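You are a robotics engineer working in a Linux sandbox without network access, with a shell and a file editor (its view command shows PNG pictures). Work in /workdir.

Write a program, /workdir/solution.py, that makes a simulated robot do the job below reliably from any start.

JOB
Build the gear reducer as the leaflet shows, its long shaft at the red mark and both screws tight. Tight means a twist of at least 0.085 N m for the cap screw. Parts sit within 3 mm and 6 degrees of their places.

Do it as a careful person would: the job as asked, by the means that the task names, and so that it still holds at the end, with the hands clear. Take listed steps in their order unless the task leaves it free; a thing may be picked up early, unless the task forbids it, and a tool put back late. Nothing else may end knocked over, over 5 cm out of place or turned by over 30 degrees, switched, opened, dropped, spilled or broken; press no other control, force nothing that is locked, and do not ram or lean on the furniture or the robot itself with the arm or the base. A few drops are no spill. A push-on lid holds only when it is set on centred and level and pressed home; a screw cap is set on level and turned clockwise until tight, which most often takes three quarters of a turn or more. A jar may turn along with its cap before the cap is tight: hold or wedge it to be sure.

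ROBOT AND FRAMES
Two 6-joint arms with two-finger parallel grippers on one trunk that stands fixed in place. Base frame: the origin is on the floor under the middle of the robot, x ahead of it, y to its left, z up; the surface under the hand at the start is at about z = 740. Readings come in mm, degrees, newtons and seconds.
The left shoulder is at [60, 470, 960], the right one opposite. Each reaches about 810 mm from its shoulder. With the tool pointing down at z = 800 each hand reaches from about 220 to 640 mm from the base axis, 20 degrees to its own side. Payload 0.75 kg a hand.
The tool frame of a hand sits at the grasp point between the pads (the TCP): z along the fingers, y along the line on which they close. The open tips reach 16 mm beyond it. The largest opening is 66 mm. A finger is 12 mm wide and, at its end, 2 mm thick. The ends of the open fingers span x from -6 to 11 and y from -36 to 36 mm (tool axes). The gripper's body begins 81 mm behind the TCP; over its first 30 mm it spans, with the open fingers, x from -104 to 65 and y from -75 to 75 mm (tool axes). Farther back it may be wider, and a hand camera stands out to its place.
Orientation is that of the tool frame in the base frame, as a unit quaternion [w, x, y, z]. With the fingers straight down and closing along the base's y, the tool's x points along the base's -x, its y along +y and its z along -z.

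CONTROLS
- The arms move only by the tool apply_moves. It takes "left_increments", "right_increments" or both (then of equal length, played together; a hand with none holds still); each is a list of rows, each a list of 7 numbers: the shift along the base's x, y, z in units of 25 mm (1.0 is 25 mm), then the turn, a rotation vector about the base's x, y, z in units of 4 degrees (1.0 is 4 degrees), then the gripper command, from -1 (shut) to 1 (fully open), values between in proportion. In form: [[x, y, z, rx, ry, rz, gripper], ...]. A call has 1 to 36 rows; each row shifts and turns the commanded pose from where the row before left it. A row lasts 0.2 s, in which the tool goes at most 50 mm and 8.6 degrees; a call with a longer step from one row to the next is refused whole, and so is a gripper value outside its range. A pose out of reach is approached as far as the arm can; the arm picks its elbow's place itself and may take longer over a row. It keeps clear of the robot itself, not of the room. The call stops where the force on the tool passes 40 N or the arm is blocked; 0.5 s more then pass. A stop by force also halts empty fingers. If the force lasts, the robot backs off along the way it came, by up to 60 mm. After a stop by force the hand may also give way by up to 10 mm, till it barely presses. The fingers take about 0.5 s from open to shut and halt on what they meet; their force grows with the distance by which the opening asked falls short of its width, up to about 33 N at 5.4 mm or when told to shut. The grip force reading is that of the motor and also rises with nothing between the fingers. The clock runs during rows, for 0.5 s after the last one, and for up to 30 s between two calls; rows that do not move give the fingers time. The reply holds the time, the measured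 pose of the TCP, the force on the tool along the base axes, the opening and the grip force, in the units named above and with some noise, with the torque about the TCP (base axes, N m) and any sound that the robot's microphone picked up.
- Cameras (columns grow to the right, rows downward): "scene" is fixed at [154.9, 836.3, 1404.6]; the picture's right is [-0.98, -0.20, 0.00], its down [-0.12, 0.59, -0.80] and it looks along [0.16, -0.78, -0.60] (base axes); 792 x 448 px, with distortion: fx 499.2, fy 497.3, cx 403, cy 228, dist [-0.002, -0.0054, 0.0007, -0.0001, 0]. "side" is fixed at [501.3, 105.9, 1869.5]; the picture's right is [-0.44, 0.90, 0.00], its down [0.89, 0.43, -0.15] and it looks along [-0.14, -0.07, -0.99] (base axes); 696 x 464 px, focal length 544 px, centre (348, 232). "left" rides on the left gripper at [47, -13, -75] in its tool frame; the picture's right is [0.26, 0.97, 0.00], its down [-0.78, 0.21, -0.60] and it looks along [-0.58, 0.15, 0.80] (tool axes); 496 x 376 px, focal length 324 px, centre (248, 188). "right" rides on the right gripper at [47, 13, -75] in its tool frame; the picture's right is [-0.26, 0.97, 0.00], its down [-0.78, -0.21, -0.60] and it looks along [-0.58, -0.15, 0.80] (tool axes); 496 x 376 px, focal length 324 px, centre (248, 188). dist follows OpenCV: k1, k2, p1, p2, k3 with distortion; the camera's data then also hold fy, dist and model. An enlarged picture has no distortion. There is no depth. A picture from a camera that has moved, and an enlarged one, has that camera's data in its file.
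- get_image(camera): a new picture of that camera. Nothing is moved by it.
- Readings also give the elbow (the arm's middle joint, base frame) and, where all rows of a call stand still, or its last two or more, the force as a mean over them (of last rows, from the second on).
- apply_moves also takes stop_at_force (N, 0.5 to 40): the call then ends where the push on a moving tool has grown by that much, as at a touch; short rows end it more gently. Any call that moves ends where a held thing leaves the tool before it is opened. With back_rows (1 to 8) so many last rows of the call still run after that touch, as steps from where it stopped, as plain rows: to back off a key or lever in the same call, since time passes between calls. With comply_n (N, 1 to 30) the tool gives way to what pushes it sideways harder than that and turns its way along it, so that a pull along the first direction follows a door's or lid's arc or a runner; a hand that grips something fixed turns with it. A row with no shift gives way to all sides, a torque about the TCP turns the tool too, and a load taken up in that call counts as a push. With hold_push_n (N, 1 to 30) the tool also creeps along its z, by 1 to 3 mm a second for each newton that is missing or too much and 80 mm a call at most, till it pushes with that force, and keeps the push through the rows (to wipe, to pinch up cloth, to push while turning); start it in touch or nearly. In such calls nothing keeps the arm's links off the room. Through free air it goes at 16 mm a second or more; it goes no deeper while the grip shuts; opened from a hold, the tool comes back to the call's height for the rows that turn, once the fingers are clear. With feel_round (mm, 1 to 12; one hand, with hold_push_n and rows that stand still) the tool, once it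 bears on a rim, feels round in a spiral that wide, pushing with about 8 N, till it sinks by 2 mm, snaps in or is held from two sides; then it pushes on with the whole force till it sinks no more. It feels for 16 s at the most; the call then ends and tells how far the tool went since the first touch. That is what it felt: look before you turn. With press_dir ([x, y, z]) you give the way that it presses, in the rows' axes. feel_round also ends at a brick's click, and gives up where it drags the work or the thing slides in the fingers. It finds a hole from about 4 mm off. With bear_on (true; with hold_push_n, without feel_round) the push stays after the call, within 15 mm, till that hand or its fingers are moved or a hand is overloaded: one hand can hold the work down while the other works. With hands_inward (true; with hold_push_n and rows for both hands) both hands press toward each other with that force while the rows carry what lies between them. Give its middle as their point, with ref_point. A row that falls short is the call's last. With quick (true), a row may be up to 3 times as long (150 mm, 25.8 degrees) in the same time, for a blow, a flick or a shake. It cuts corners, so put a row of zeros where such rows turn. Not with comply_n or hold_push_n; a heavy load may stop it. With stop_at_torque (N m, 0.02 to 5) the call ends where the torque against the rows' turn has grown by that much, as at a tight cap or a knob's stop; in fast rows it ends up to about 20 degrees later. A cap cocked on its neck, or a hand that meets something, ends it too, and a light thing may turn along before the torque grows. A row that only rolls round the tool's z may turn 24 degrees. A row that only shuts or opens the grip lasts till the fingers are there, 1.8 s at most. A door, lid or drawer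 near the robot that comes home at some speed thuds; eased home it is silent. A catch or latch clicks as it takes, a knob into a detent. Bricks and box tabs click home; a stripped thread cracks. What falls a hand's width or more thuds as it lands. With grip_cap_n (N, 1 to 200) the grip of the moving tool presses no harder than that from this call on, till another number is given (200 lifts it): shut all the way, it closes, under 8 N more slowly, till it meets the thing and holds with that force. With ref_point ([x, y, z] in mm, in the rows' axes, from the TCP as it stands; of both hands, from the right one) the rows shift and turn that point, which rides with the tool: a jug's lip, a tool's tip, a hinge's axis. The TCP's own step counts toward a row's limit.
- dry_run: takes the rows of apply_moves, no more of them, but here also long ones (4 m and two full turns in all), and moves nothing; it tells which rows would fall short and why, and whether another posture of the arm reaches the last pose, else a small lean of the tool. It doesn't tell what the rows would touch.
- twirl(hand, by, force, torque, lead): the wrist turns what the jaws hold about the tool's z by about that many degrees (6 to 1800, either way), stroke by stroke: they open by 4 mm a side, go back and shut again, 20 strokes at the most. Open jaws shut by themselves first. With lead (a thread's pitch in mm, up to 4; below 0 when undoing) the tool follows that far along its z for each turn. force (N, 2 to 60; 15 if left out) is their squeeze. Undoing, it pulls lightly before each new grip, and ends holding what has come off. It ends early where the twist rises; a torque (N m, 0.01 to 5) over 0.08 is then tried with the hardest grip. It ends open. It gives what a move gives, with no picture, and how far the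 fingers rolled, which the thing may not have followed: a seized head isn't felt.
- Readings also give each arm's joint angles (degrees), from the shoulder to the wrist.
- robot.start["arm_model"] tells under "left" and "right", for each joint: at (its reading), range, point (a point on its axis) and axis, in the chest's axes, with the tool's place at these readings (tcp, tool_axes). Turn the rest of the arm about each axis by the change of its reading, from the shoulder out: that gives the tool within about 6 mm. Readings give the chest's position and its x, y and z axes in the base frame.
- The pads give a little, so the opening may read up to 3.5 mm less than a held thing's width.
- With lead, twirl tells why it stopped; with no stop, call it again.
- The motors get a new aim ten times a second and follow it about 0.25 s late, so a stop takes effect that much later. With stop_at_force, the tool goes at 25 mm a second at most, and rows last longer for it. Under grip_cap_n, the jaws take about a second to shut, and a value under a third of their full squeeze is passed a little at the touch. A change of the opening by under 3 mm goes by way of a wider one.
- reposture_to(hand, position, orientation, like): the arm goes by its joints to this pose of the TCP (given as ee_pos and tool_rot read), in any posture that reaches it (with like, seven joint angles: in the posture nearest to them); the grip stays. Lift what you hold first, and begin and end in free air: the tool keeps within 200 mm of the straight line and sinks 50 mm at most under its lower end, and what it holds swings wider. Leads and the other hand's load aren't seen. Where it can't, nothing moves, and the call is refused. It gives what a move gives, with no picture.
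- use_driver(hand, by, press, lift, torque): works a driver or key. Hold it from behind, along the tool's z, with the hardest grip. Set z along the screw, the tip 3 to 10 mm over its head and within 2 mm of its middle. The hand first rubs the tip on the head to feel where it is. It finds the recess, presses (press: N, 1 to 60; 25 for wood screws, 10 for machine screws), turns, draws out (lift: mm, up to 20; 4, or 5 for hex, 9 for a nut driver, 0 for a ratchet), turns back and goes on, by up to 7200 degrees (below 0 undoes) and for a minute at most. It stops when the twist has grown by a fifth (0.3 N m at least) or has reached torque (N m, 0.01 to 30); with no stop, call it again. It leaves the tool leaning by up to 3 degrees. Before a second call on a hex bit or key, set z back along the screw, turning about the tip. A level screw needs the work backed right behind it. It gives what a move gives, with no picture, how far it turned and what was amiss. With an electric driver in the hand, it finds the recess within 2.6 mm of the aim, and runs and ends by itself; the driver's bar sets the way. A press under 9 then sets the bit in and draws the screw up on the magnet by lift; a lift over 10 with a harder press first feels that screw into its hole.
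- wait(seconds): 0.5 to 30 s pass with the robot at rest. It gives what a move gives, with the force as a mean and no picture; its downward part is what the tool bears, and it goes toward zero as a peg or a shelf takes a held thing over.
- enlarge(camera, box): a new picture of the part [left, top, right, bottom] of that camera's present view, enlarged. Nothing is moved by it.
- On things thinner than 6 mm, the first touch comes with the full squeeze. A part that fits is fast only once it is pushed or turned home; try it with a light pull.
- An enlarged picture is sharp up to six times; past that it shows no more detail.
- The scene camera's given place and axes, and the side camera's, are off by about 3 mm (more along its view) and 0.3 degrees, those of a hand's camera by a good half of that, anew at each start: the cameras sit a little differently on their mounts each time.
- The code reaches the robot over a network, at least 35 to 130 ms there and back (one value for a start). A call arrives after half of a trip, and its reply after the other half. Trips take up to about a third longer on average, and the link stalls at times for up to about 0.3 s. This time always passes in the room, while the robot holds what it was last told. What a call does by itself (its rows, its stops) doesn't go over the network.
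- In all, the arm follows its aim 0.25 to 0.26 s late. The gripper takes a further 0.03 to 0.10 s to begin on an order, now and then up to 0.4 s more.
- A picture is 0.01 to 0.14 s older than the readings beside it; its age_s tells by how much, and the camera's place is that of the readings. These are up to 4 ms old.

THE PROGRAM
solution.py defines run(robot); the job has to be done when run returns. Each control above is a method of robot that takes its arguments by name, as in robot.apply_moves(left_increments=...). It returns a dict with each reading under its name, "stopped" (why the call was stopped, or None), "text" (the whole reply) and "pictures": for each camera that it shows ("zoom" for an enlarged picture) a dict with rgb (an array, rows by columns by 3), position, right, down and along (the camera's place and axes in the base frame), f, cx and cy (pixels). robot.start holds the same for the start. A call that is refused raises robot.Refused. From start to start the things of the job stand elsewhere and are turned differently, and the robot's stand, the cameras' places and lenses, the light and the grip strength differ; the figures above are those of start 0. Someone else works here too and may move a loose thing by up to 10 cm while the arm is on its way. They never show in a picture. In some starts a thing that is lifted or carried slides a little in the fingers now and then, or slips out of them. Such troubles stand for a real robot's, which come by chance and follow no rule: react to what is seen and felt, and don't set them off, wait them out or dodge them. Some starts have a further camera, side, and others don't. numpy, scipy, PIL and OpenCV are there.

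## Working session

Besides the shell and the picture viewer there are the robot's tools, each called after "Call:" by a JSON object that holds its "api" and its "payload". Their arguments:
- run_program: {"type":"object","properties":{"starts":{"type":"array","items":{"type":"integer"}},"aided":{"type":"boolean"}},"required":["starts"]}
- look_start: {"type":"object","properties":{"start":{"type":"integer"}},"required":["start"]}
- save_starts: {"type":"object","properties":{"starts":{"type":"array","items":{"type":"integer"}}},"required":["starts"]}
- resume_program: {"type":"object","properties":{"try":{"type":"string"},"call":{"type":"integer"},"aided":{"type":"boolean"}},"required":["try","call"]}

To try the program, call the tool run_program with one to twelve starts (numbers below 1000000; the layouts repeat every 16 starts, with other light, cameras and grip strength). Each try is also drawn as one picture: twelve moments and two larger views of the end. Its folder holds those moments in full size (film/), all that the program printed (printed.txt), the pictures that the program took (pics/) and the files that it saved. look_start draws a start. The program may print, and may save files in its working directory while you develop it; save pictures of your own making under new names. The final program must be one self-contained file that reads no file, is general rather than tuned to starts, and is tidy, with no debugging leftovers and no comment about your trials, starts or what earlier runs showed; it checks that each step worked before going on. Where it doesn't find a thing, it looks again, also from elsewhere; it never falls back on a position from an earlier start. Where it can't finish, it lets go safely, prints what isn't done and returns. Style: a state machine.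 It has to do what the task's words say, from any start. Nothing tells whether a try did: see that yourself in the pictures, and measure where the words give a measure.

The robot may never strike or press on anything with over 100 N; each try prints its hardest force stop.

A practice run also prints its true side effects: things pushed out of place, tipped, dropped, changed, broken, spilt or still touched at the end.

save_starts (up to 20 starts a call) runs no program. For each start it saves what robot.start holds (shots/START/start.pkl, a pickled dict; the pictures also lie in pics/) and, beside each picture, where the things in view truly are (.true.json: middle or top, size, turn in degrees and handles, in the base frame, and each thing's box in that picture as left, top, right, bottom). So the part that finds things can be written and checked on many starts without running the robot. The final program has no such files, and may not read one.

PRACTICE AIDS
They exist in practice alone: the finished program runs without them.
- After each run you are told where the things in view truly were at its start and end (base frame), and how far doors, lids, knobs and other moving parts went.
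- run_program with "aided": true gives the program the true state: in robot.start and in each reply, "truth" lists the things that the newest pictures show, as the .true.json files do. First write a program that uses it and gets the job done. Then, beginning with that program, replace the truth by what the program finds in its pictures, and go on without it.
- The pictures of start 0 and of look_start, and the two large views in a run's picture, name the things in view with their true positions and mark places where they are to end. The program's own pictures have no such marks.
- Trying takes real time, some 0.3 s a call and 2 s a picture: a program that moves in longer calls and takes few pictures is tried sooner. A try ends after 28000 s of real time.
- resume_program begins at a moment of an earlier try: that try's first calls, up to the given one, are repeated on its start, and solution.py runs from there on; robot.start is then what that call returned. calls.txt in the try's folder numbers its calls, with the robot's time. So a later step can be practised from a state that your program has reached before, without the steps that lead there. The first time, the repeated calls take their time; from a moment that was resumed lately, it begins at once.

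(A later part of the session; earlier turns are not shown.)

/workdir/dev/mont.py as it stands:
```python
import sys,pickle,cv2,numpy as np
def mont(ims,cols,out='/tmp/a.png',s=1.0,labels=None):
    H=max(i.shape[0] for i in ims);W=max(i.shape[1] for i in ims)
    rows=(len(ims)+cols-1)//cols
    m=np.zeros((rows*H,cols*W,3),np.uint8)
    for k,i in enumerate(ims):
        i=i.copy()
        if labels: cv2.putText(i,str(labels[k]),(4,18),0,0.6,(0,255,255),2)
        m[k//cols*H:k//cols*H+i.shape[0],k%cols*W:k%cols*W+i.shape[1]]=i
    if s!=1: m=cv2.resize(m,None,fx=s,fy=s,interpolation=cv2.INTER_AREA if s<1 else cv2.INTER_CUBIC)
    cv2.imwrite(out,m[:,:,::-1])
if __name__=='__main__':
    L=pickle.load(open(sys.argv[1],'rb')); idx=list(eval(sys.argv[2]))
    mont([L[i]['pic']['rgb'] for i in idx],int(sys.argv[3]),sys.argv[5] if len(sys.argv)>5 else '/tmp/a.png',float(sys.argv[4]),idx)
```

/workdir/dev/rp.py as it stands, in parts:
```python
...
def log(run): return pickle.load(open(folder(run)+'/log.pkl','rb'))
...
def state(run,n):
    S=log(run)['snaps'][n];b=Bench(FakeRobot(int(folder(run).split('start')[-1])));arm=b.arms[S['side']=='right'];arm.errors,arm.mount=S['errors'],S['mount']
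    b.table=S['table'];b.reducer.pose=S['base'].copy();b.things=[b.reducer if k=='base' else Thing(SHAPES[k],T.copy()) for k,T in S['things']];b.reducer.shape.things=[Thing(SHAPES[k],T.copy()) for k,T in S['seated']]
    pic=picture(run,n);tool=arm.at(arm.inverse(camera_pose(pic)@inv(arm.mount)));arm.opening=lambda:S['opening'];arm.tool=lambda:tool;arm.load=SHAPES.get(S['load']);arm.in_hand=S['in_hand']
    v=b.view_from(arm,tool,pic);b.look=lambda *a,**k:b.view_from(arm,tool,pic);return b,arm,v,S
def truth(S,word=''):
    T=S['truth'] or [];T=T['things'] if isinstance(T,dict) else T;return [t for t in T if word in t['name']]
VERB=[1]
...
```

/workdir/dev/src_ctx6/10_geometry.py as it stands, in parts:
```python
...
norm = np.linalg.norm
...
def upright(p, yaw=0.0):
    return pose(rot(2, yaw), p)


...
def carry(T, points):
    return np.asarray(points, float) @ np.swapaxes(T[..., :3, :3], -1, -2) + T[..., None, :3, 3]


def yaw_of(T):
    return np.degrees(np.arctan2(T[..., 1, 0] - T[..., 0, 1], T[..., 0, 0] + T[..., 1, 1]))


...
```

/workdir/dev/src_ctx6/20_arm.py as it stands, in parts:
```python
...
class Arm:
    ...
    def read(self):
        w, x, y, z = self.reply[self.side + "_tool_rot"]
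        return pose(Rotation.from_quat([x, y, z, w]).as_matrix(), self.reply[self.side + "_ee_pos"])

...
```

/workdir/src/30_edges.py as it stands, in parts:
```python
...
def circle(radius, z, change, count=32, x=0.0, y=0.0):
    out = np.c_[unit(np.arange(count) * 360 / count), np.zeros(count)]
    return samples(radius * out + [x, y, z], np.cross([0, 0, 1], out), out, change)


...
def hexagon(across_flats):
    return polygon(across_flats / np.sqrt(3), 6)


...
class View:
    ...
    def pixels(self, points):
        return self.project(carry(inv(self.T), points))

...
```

```bash
cd /workdir; cat src/80_job.py; cat dev/mk.sh dev/t_full.py dev/lg.sh dev/rp.py
```

```text
# ---------------------------------------------------------------- the job, as a state machine

SETBACKS_PER_STEP = 14
JAMS_PER_GRIP = 4
TIGHT = 0.1  # N m; a little more than the job asks
STROKE_OPENING = 19.0


def spread_out(arm, tools, count):
    """Some of the tool poses that differ much in the arm's posture, in the order of a short tour."""
    postures = arm.joints(tools) * [2, 2, 2, 1, 1, 0.6]
    apart = norm(postures[:, None] - postures, axis=2)
    chosen = [tools[:, 2, 3].argmax()]
    while len(chosen) < min(count, len(tools)):
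        chosen.append(apart[:, chosen].min(1).argmax())
    tour = [chosen.pop(0)]
    while chosen:
        tour.append(chosen.pop(apart[tour[-1], chosen].argmin()))
    return tools[tour]


class Job:
    """Each state is a method that does one thing, checks it and returns the next state. A setback leads to recover."""

    def __init__(self, robot):
        self.robot, self.bench = robot, Bench(robot)
        self.reducer = self.bench.reducer
        self.steps = leaflet()  # those that are still to be done
        self.arm = self.bench.arms[0]
        self.leg = self.turn = self.placed = None
        self.trouble = self.lost_at = None
        self.calibrated = False
        self.setbacks = self.jams = self.variety = 0

    def run(self):
        state = self.find_base
        while state:
            say("--", state.__name__, self.arm.side[0], self.steps and self.step.shape.name, "t", self.robot.t, "call", self.robot.calls)  #dev
            try:
                state = state()
            except (Setback, self.robot.Refused) as trouble:
                self.trouble = trouble
                self.setbacks += 1
                say("!!!!", repr(trouble))  #dev
                state = self.recover if self.setbacks <= SETBACKS_PER_STEP else self.give_up

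    @property
    def step(self):
        return self.steps[0]

    def missing(self):
        """The shapes that are still needed and whose place isn't known."""
        needed = Counter(step.shape for step in self.steps if isinstance(step, Step))
        needed.subtract([thing.shape for thing in self.bench.things] + [self.arm.load])
        if not len(self.bench.area):
            stands = [shape for shape in (RACK, TOOL_BLOCK) if not self.bench.all_of(shape)]
            return [shape for shape in +needed if shape.paint != "odd"] + stands
        return list(+needed)

    def goal(self):
        """The pose in which the load is to be seated."""
        return self.reducer.pose @ shift(*self.reducer.shape.axis(self.step.along)) @ self.step.place @ spin(self.turn)

    def step_done(self):
        self.steps.pop(0)
        self.setbacks = self.jams = self.variety = 0
        return self.plan

    # ---- getting to know the bench

    def find_base(self):
        bench = self.bench

        def missing():
            return [] if self.reducer in bench.things else [BASE]

        for arm in bench.arms:
            if arm not in bench.fingers:
                bench.measure_fingers(arm, self.robot.start["pictures"][arm.side])
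            if missing():
                notice(bench, arm, missing)
        search(bench, missing, np.array([450.0, 0.0]))
        if missing():
            raise Setback("the base is nowhere to be seen")
        return self.calibrate

    def calibrate(self):
        """Looks at the base from several sides with each arm, to learn where the hands truly are."""
        bench, sightings, left_over = self.bench, [], np.inf
        for number, arm in enumerate(bench.arms):
            bench.make_way_for(arm)
            tools = bench.viewpoints(arm, self.reducer.pose[:3, 3] + [0, 0, 30], (250, 320, 400), (-10, 5, 20, 35),
                                     (-40, -20, 0, 20, 40), (-15, 0, 15), 40)
            seen = 0
            for tool in spread_out(arm, tools[tools[:, 2, 3] > bench.table + 170], 6):
                bench.travel(arm, tool)
                view = bench.look(arm, surroundings(self.reducer, 10 if seen > 1 else 45))
                match = fit(view, BASE, self.reducer.pose @ spin(np.arange(-6, 7, 3)), LOOSELY, 20 if seen > 1 else 60)
                for _ in range(2):
                    match = fit(view, BASE, match.pose, LOOSELY)
                if match.quality > 0.55:
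                    sightings.append((number, arm.joints(view.tool), inv(view.T) @ match.pose, match.weights([0.12] * 3 + [0.6] * 3)))
                    left_over, seen = bench.calibrate(sightings), seen + 1
                say("  calib", match.quality, match.count, left_over, show("calib", view, (BASE, match.pose, ())))  #dev
            if seen < 4 or left_over > 1.2:
                for other in bench.arms:
                    other.errors[:6] = other.errors[12:] = 0
                bench.things, bench.table = [], TABLE
                raise Setback("the pictures of the base don't agree")
        say("  errors", *[arm.errors for arm in bench.arms], bench.table, self.reducer.pose[:3, 3], yaw_of(self.reducer.pose))  #dev
        self.calibrated = True
        return self.take_stock

    def take_stock(self):
        bench = self.bench
        search(bench, self.missing, self.lost_at)
        self.lost_at = None
        if not len(bench.area) and (not self.missing() or self.setbacks):
            bench.area = np.vstack([thing.pose[:2, 3] for thing in bench.things] + [surroundings(self.reducer, 0)[:, :2]])
        say("  stock", [shape.name for shape in self.missing()])  #dev
        if not len(bench.area) or self.step.shape in self.missing() and not bench.all_of(self.step.shape):
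            raise Setback("not found: " + ", ".join(shape.name for shape in self.missing()))
        return self.plan

    # ---- fetching a part

    def plan(self):
        if not self.steps:
            return self.finish
        if isinstance(self.step, Tightening):
            return self.tighten
        if self.lost_at is not None or not len(self.bench.area) or not self.bench.all_of(self.step.shape):
            return self.take_stock
        self.leg = best_leg(self.bench, self.step, self.variety)
        if not self.leg:
            raise Lost(self.step.shape, self.bench.all_of(self.step.shape)[0].pose[:3, 3], "can't be reached")
        say("===== leg", self.step.shape.name, self.leg.arm.side, self.leg.cost, "pitch", self.leg.pitch, self.leg.heading, self.leg.thing.pose[:3, 3], self.leg.spot is not None and self.leg.spot[:2, 3])  #dev
        self.arm, self.jams = self.leg.arm, 0
        return self.approach

    def approach(self):
        """Goes over the thing and looks whether it is still there."""
        bench, arm, leg, thing = self.bench, self.arm, self.leg, self.leg.thing
        shape, before = thing.shape, thing.pose
        bench.make_way_for(arm)
        arm.grip = min(shape.width + 2 * GAP, MAX_OPENING)
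        bench.travel(arm, shift(z=overhang(thing) + 25) @ leg.tool())
        inspect(bench, arm, thing)
        change = to_twist(inv(before) @ thing.pose)
        if shape.period < 180 and is_upright(before):
            leg.heading -= change[2]
            change[2] = 0
        if norm(change) > 8:
            self.setbacks += 1
            return self.plan
        return self.grasp

    def grasp(self):
        bench, arm, thing, tool = self.bench, self.arm, self.leg.thing, self.leg.tool()
        shape = thing.shape
        arm.settle(shift(z=overhang(thing) + 8) @ tool, 2.5)
        arm.line(tool, 10)
        arm.settle(tool, 1.2)
        miss = to_twist(inv(tool) @ arm.tool())  #dev
        arm.set_grip(0)
        say("  grasp", miss, arm.opening())  #dev
        bench.things.remove(thing)
        if not shape.width - 4.5 < arm.opening() < shape.width + 2:
            arm.set_grip(shape.width + 2 * GAP)
            arm.lift(overhang(thing) + 10, 6)
            raise Lost(shape, thing.pose[:3, 3], "wasn't caught")
        arm.load, arm.in_hand = shape, inv(arm.tool()) @ thing.pose
        arm.in_hand[1, 3] -= carry(arm.in_hand, [[0, 0, shape.pinch]])[0, 1]
        foot = thing.pose[:3, 3]
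        clear = bench.support(foot + [0, 0, 200])
        if norm(carry(inv(self.reducer.pose @ self.step.place), [foot])[0, :2]) < 15:
            clear = max(clear, (self.reducer.pose @ self.step.place)[2, 3] + self.step.entry)
        if arm.lift(12, 4) or arm.lift(max(clear - foot[2], 18), 10):
            raise Setback("the %s doesn't come up" % shape.name)
        return self.present if self.leg.spot is None else self.set_down

    def set_down(self):
        """Stands the load on a free part of the table, to take it again with another grip or hand."""
        bench, arm, shape = self.bench, self.arm, self.arm.load
        for _ in range(4):
            P = aim_at_table(bench, arm, self.leg.spot)
            if P is None:
                raise Setback("there is no room for the " + shape.name)
            bench.travel(arm, shift(z=60) @ P @ inv(arm.in_hand))
            sight_load(bench, arm)
            notice(bench, arm, self.missing)
            if room_at(bench, shape, P[:3, 3]) > 10 and np.isfinite(strain(arm, P @ inv(arm.in_hand), 0)):
                break
            self.leg.spot = None
        arm.line(shift(z=7) @ P @ inv(arm.in_hand), 10)
        sight_load(bench, arm)
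        tool = P @ inv(arm.in_hand)
        arm.settle(shift(z=3) @ tool, 0.8)
        arm.line(shift(z=0.3) @ tool, 1.5)
        thing = self.let_go()
        say("  stood", to_twist(inv(P) @ thing.pose))  #dev
        thing.pose = upright([*thing.pose[:2, 3], bench.table], yaw_of(thing.pose))
        bench.things.append(thing)
        inspect(bench, arm, thing)
        return self.plan

    def let_go(self):
        """Opens the fingers and draws them off upward; gives the thing as it was held last."""
        arm, thing = self.arm, self.arm.held()
        arm.load = None
        arm.set_grip(thing.shape.width + 2 * RELEASE_GAP)
        arm.lift(8, 4)
        arm.grip = min(thing.shape.width + 2 * GAP, MAX_OPENING)
        arm.lift(overhang(thing) + 17, 10)
        return thing

    # ---- seating it

    def hover(self):
        return shift(z=self.step.entry + HOVER) @ self.goal() @ inv(self.arm.in_hand)

    def entrance(self):
        return self.goal()[:3, 3] + [0, 0, self.step.entry]

    def present(self):
        """Brings the load high over the reducer, and looks whether that still stands where it did."""
        bench, arm = self.bench, self.arm
        self.turn = aim_at_place(bench, arm, self.step)
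        if self.turn is None:
            return self.set_aside
        bench.travel(arm, vantage(bench, arm, self.hover(), self.entrance()))
        sight_load(bench, arm)
        if not sight_base(bench, arm, self.entrance(), wide=True):
            find_reducer(bench, arm)
        return self.line_up

    def line_up(self):
        bench, arm = self.bench, self.arm
        self.turn = aim_at_place(bench, arm, self.step)
        if self.turn is None:
            return self.set_aside
        bench.travel(arm, self.hover())
        sight_load(bench, arm)
        sight_base(bench, arm, self.entrance())
        return self.insert

    def insert(self):
        bench, arm = self.bench, self.arm
        fitting = Fitting(bench, arm, self.step, self.goal())
        fitting.run()
        sight_load(bench, arm)
        say("  inserted", fitting.where())  #dev
        if not fitting.is_past(self.step.catches[-1][0] + 1):
            raise Jam("the %s has slid in the fingers" % arm.load.name)
        return self.release

    def release(self):
        self.placed = self.let_go()
        return self.check

    def check(self):
        """Looks whether the thing sits in its place; if it doesn't, it counts as a loose thing again."""
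        bench, thing = self.bench, self.placed
        if check_seated(bench, self.arm, self.step, thing):
            self.reducer.shape.things.append(Thing(thing.shape, inv(self.reducer.pose) @ thing.pose))
            return self.step_done()
        bench.things.append(thing)
        raise Setback("the %s doesn't sit in its place" % thing.shape.name)

    def set_aside(self):
        """Gives up the present grip."""
        self.variety += 1
        self.setbacks += 1
        self.leg.spot = None
        return self.set_down

    # ---- the screws

    def tighten(self):
        """Turns a screw by its head, stroke by stroke, till it stays put against the torque that is asked for."""
        bench = self.bench
        screw = next(thing for thing in self.reducer.shape.things
                     if thing.shape is SCREW and abs(thing.pose[0, 3] - self.step.along) < 9)

        def head():
            return carry(self.reducer.pose @ screw.pose, [[0, 0, SCREW.pinch]])[0]

        strokes = stroke_plan(bench, head())
        if not strokes:
            raise Setback("no hand reaches the screw")
        self.arm, pitch, first, last = strokes
        arm, headings = self.arm, np.linspace(first, last, 14)
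        say("===== strokes", arm.side, pitch, first, last)  #dev
        bench.make_way_for(arm)
        arm.grip = STROKE_OPENING
        bench.travel(arm, vantage(bench, arm, hand_pose(head(), first, pitch), head()))
        if not sight_base(bench, arm, head(), wide=True):
            find_reducer(bench, arm)
        bench.travel(arm, hand_pose(head() + [0, 0, 15], first, pitch))
        sight_screw(bench, arm, screw)
        arm.line(hand_pose(head() + [0, 0, 3], first, pitch), 7)
        turned = stops = 0
        while turned < 360 * (THREAD + 2.5) and stops < 3:
            sight_screw(bench, arm, screw)
            arm.settle(hand_pose(head() + [0, 0, 0.7], first, pitch), 1.2)
            arm.set_grip(0)
            if arm.opening() < SCREW.width - 3:
                raise Setback("the screw's head wasn't caught")
            sinking = np.outer(np.minimum((first - headings) / 360, max(screw.pose[2, 3] - SCREW_SEAT, 0)), [0, 0, 1])
            stopped = arm.follow(arm.joints(hand_pose(head() + [0, 0, 0.3] - sinking, headings, pitch))[1:], 45, 15,
                                 free=False, quick=True, stop_at_torque=TIGHT + 0.06 * stops)
            reached = last + wrap(yaw_of(arm.tool() @ pose(DOWN)) - last - (first - last) / 2) + (first - last) / 2
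            turned, stops = turned + first - reached, stops + bool(stopped)
            say("  stroke", turned, first - reached, arm.opening(), arm.force(), arm.reply[arm.side + "_moment"], stopped)  #dev
            arm.set_grip(STROKE_OPENING)
            arm.follow(arm.joints(hand_pose(head() + [0, 0, 1.5], np.linspace(reached, first, 14), pitch))[1:], 45, 15, quick=True)
        arm.lift(25, 8)
        return self.step_done()

    # ---- trouble, and the end

    def recover(self):
        """Gets the hand clear, and goes on with the load if there is one."""
        arm, trouble = self.arm, self.trouble
        if isinstance(trouble, Lost):
            self.lost_at = trouble.point
        if not self.calibrated:
            return self.find_base
        if not arm.load:
            if arm.grip < 1:
                arm.set_grip(arm.opening() + 2 * GAP)
            arm.lift(40, 6)
            self.variety += not isinstance(trouble, Lost)
            return self.plan
        if not isinstance(trouble, Jam):
            arm.lift(30, 6)
            return self.present if self.leg.spot is None and self.setbacks % 3 else self.set_aside
        arm.lift(6, 3, free=False)
        arm.lift(max(self.hover()[2, 3] - arm.tool()[2, 3], 10), 7)
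        self.jams += 1
        return self.present if self.jams < JAMS_PER_GRIP else self.set_aside

    def give_up(self):
        print("Giving up:", self.trouble)
        try:
            if self.arm.load:
                self.leg.spot = None
                self.arm.lift(100, 7)
                self.set_down()
        except (Setback, self.robot.Refused) as trouble:
            print("While letting go:", trouble)
        return self.finish

    def finish(self):
        for arm in self.bench.arms:
            try:
                if not arm.load:
                    arm.set_grip(max(arm.grip, arm.opening() + 2 * GAP))
                self.bench.park(arm)
            except (Setback, self.robot.Refused) as trouble:
                print("While drawing back:", trouble)
        if self.steps:
            return print("Not done:", self.step, "and", len(self.steps) - 1, "more")  #dev
            print("Not done:", "; ".join(map(str, self.steps)))
        else:
            print("The reducer is built and both screws are tight.")


def run(robot):
    robot = Counted(robot)  #dev
    return dev_run(Job(robot))  #dev
    Job(robot).run()
#!/bin/bash
# usage: dev/mk.sh test_file [max src number]   -> solution.py = src + test
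cd /workdir; python3 - "$@" <<'P'
import sys,glob
parts=[open(f).read() for f in sorted(glob.glob('src/*.py'))]
if len(sys.argv)>1: parts+=[open(f).read() for f in sys.argv[1:]]
open('solution.py','w').write(''.join(parts))
P
python3 -m py_compile solution.py

def dev_setup(job, n):
    plan, first = job.plan, [True]
    def wrapped():
        if first and n % 16 in (10, 11, 12, 13):
            job.steps = [job.steps[k] for k in (0, 3, 6, 13, 14, 15, 16, 17, 18)]
        first.clear()
        if job.robot.t > 2000: return job.finish
        return plan()
    wrapped.__name__ = "plan"; job.plan = wrapped
    recover = job.recover
    def limited():
        if job.robot.t > 2000 or job.setbacks > 6: return job.give_up
        return recover()
    limited.__name__ = "recover"; job.recover = limited
#!/bin/bash
# lg.sh start  -> compact log
f=$(ls -d /workdir/runs/*_start$1 | tail -1)/log.txt
sed 's/\(left\|right\) joints allow a turn about the tool.s z of: \[[^]]*\]\( | \)\?//' $f | grep -v 'TEXT [0-9]* *$\|calib\|^-- \(approach\|grasp\|present\|line_up\|insert\|release\|check\|plan\)' | sed 's/stopped in row [0-9]* ([a-z]* hand): //; s/; the commanded pose is now the measured one//; s/it sank and bears again, or is held from two sides/SANK/'
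"""replay helpers: state(run, picture number) -> bench, arm, view, snap"""
exec(open('/workdir/dev/lib.py').read())
import functools
SHAPES={s.name:s for s in list(globals().values()) if isinstance(s,Shape)}
def folder(run): return sorted(glob.glob('/workdir/runs/'+str(run).replace(':','*_start') if ':' in str(run) else f'/workdir/runs/*_start{run}'))[-1]
@functools.lru_cache(40)
def log(run): return pickle.load(open(folder(run)+'/log.pkl','rb'))
def text(run): return [l.rstrip() for l in open(folder(run)+'/log.txt') if 'joints allow' not in l or '|' in l]
def picture(run,n):
    F=sorted([f for f in glob.glob(f'{folder(run)}/pics/*.png') if '/000_' not in f],key=lambda f:int(f.split('/')[-1].split('_')[0]));N=list(log(run)['snaps']);assert len(F)==len(N),(len(F),len(N));f=F[N.index(n)];d=json.load(open(f[:-4]+'.json'));d['rgb']=cv2.imread(f)[:,:,::-1].copy();return d
@functools.lru_cache(40)
def start_of(n): return pickle.load(open(f'/workdir/shots/{n%16}/start.pkl','rb'))
class FakeRobot:
    def __init__(s,n): s.start=start_of(n)
def state(run,n):
    S=log(run)['snaps'][n];b=Bench(FakeRobot(int(folder(run).split('start')[-1])));arm=b.arms[S['side']=='right'];arm.errors,arm.mount=S['errors'],S['mount']
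    b.table=S['table'];b.reducer.pose=S['base'].copy();b.things=[b.reducer if k=='base' else Thing(SHAPES[k],T.copy()) for k,T in S['things']];b.reducer.shape.things=[Thing(SHAPES[k],T.copy()) for k,T in S['seated']]
    pic=picture(run,n);tool=arm.at(arm.inverse(camera_pose(pic)@inv(arm.mount)));arm.opening=lambda:S['opening'];arm.tool=lambda:tool;arm.load=SHAPES.get(S['load']);arm.in_hand=S['in_hand']
    v=b.view_from(arm,tool,pic);b.look=lambda *a,**k:b.view_from(arm,tool,pic);return b,arm,v,S
def truth(S,word=''):
    T=S['truth'] or [];T=T['things'] if isinstance(T,dict) else T;return [t for t in T if word in t['name']]
VERB=[1]
def say(*a):
    if VERB[0]: print(*[round(float(x),2) if isinstance(x,(float,np.floating)) else x for x in a])
SHOWN=[]
def show(tag,v,*items): SHOWN.append((tag,v,items));return ''
snapshot=truth_near=lambda *a:''
def draw(run,n,plain=False,s=1.0):
    b,arm,v,S=state(run,n);im=cv2.resize((255*(v.rgb/255)**.8).astype(np.uint8),None,fx=s,fy=s,interpolation=cv2.INTER_CUBIC);tags=''
    for tag,items in S.get('shown',[]):
        tags+=' '+tag
        for name,asm,T in [] if plain else items:
            m=b.reducer.shape if asm else SHAPES[name];others=(arm.held().bodies() if arm.load else []) if asm else [] if tag not in('check','inspect') else b.reducer.bodies()
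            im=overlay(v,m,T,others,s,im)
    cv2.putText(im,f'{run} p{n}{tags}',(4,im.shape[0]-8),0,.55,(255,255,0),2);return im
```

```bash
cd /workdir; cp -r src dev/src_ctx7; cat dev/lib.py | head -40; cat > /tmp/g1.py <<'E'
exec(open('/workdir/dev/rp.py').read())
VERB[0]=0
import itertools
ims=[]
for run,ns in ((128,(35,36)),(130,(34,35)),(133,(33,34))):
    for n in ns:
        b,arm,v,S=state(run,n)
        for tag,items in S.get('shown',[]):
            for name,asm,T in items:
                tr=[t for t in truth(S,'gear') if norm(np.array(t['centre'][:2])-T[:2,3])<15]
                print(run,n,tag,name,T[:3,3],round(float(yaw_of(T)),1),[(t['name'],t['yaw']) for t in tr], v.focal, norm(v.T[:3,3]-T[:3,3]))
E
OMP_NUM_THREADS=1 python3 /tmp/g1.py; for s in 128 130 133 137 138 140 141 129 131 132 135 139; do echo $s $(grep -c . runs/*_start$s/log.txt) $(grep '===== leg' runs/*_start$s/log.txt | grep -c gear); done; ls runs | tail -30 | tr '\n' ' '
```

```text
import sys,pickle,glob,json,time; sys.path.insert(0,'/workdir/dev')
for f in sorted(glob.glob('/workdir/src/*.py')): exec(compile(open(f).read(),f,'exec'))
from mont import mont
np.set_printoptions(suppress=True,precision=2,linewidth=170)
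def overlay(v,model,T,others=(),s=1.0,im=None,gamma=.8):
    if im is None: im=cv2.resize((255*(v.rgb/255)**gamma).astype(np.uint8),None,fx=s,fy=s,interpolation=cv2.INTER_CUBIC)
    E=visible_edges(v,model,T,list(others))
    if len(E)==0: return im
    L=inv(v.T)@T;scale=v.focal/carry(L,E[:,:3])[:,2].mean();noise=np.hypot(.45,.1*scale)
    f,n,c=v.search(L,E,max(2,.4*model.grain*scale));U=v.project(carry(L,E[:,:3]));good=(abs(((f-U)*n).sum(1))<2*noise)&(c>5)
    for u,g in zip((U+.5)*s-.5,good): cv2.circle(im,tuple(np.round(u*8).astype(int)),9,(0,255,255) if g else (255,0,255),-1,cv2.LINE_AA,3)
    return im
def run_pics(folder):
    out=[]
    for f in sorted(glob.glob(f'/workdir/runs/{folder}/pics/*.png')):
        d=json.load(open(f[:-4]+'.json'));d['rgb']=cv2.imread(f)[:,:,::-1].copy();d['file']=f;out.append(d)
    return out
def shapefit(V,Ts,make,p,fixed=(),reaches=(3,2,2),tilt=10,dz=10):
    keys=[k for k in p if k not in fixed];x=np.r_[[p[k] for k in keys],np.zeros(6*len(V))];p0=x[:len(keys)].copy();T00=list(Ts)
    for reach in reaches:
        M=[]
        for v,T in zip(V,Ts):
            eye=inv(T)[:3,3];E,bodies=make(p,eye);m,n,c=v.search(T,E,reach);W=v.T@T
            M.append((m,n,unhidden(E[:,:3],eye,bodies,-.45)&unhidden(carry(W,E[:,:3]),v.T[:3,3],v.screens,1)&(c>8)&v.inside(m),eye))
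        def f(x):
            q={**p,**dict(zip(keys,x))};o=[(x[:len(keys)]-p0)*.3]
            for i,(v,T,(m,n,ok,eye)) in enumerate(zip(V,T00,M)):
                y=x[len(keys)+6*i:][:6];E=make(q,eye)[0]
                o+=[((v.project(carry(T@from_twist(y),E[ok,:3]))-m[ok])*n[ok]).sum(1),y/[tilt,tilt,10,10,10,dz]]
            return np.concatenate(o)
        from scipy.sparse import lil_matrix
        N=[M[i][2].sum()+6 for i in range(len(V))];S=lil_matrix((len(keys)+sum(N),len(x)));S[:,:len(keys)]=1;r0=len(keys)
        for i,n in enumerate(N): S[r0:r0+n,len(keys)+6*i:len(keys)+6*i+6]=1;r0+=n
        from scipy.optimize._numdiff import approx_derivative,group_columns
        g=group_columns(S)
        r=least_squares(f,x,lambda x:approx_derivative(f,x,method='2-point',sparsity=(S,g)).toarray(),loss='cauchy',f_scale=reach/5,max_nfev=6);x=r.x
        p={**p,**dict(zip(keys,x))};Ts=[T@from_twist(x[len(keys)+6*i:][:6]) for i,T in enumerate(T00)]
    print({k:round(float(x),2) for k,x in p.items()},'med',np.median(abs(r.fun)).round(2))
    return p,Ts
def scatter(X,Y,C,title,w=320,h=240,big=None):
128 35 large gear large gear [ 267.72 -239.3   739.15] 4.2 [('large gear', 5.0)] 1408.1 357.4337479100998
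128 36 small gear small gear [ 426.89 -256.04  737.97] -0.5 [('small gear', -36.0)] 1776.8 378.5675322624375
130 34 large gear large gear [ 297.83 -213.03  738.14] 1.4 [('large gear', -80.0)] 1093.2 350.31590139636137
130 35 small gear small gear [ 414.47 -288.26  737.39] 0.5 [('small gear', -126.0)] 1659.5 380.613214059134
133 33 large gear large gear [ 376.57 -222.66  738.61] 4.5 [('large gear', -50.0)] 1429.1 356.5284576803945
133 34 small gear small gear [ 509.09 -306.91  737.52] -6.5 [('small gear', -43.0)] 1731.5 377.32796981204183
128 420 0
130 644 0
133 617 0
137 912 0
138 427 0
140 550 0
141 453 0
129 556 0
131 701 0
132 639 0
135 351 0
139 183 0
017_start16 017_start32 017_start48 018_start112 018_start64 018_start65 018_start66 018_start67 018_start68 018_start69 018_start71 018_start73 018_start75 018_start80 018_start96 019_start128 019_start129 019_start130 019_start131 019_start132 019_start133 019_start135 019_start137 019_start138 019_start139 019_start140 019_start141 020_start0 020_start3 021_start0 
```

```bash
cd /workdir; cat > /tmp/g1.py <<'E'
exec(open('/workdir/dev/rp.py').read())
VERB[0]=0
rows=[];ims=[]
for run in (128,129,130,131,132,133,135,137,138,139,140,141):
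    for n,S in log(run)['snaps'].items():
        for tag,items in S.get('shown',[]):
            if tag in('large gear','small gear'):
                name,asm,T=items[0]
                tr=[t for t in truth(S,tag) if norm(np.array(t['centre'][:2])-T[:2,3])<15]
                if tr and not any(r[0]==run and r[2]==name for r in rows): rows.append((run,n,name,T,tr[0]['yaw']))
pickle.dump(rows,open('/tmp/gears.pkl','wb'))
print(len(rows))
for run,n,name,T,yaw in rows[:12]:
    b,arm,v,S=state(run,n)
    P=upright(T[:3,3],yaw)
    g=np.stack(np.meshgrid(np.linspace(-15,15,240),np.linspace(15,-15,240)),-1).reshape(-1,2)
    px=v.pixels(carry(P,np.c_[g,np.full(len(g),22)])).reshape(240,240,2).astype(np.float32)
    im=cv2.remap(v.rgb,px[...,0],px[...,1],cv2.INTER_CUBIC)
    for c in hexagon(12.4): cv2.circle(im,(int(120+c[0]*8),int(120-c[1]*8)),1,(0,255,255),-1)
    ims.append(im)
cv2.imwrite('/tmp/a.png',np.vstack([np.hstack(ims[k:k+6]) for k in (0,6)])[:,:,::-1])
E
OMP_NUM_THREADS=1 python3 /tmp/g1.py
```

```text
24
```

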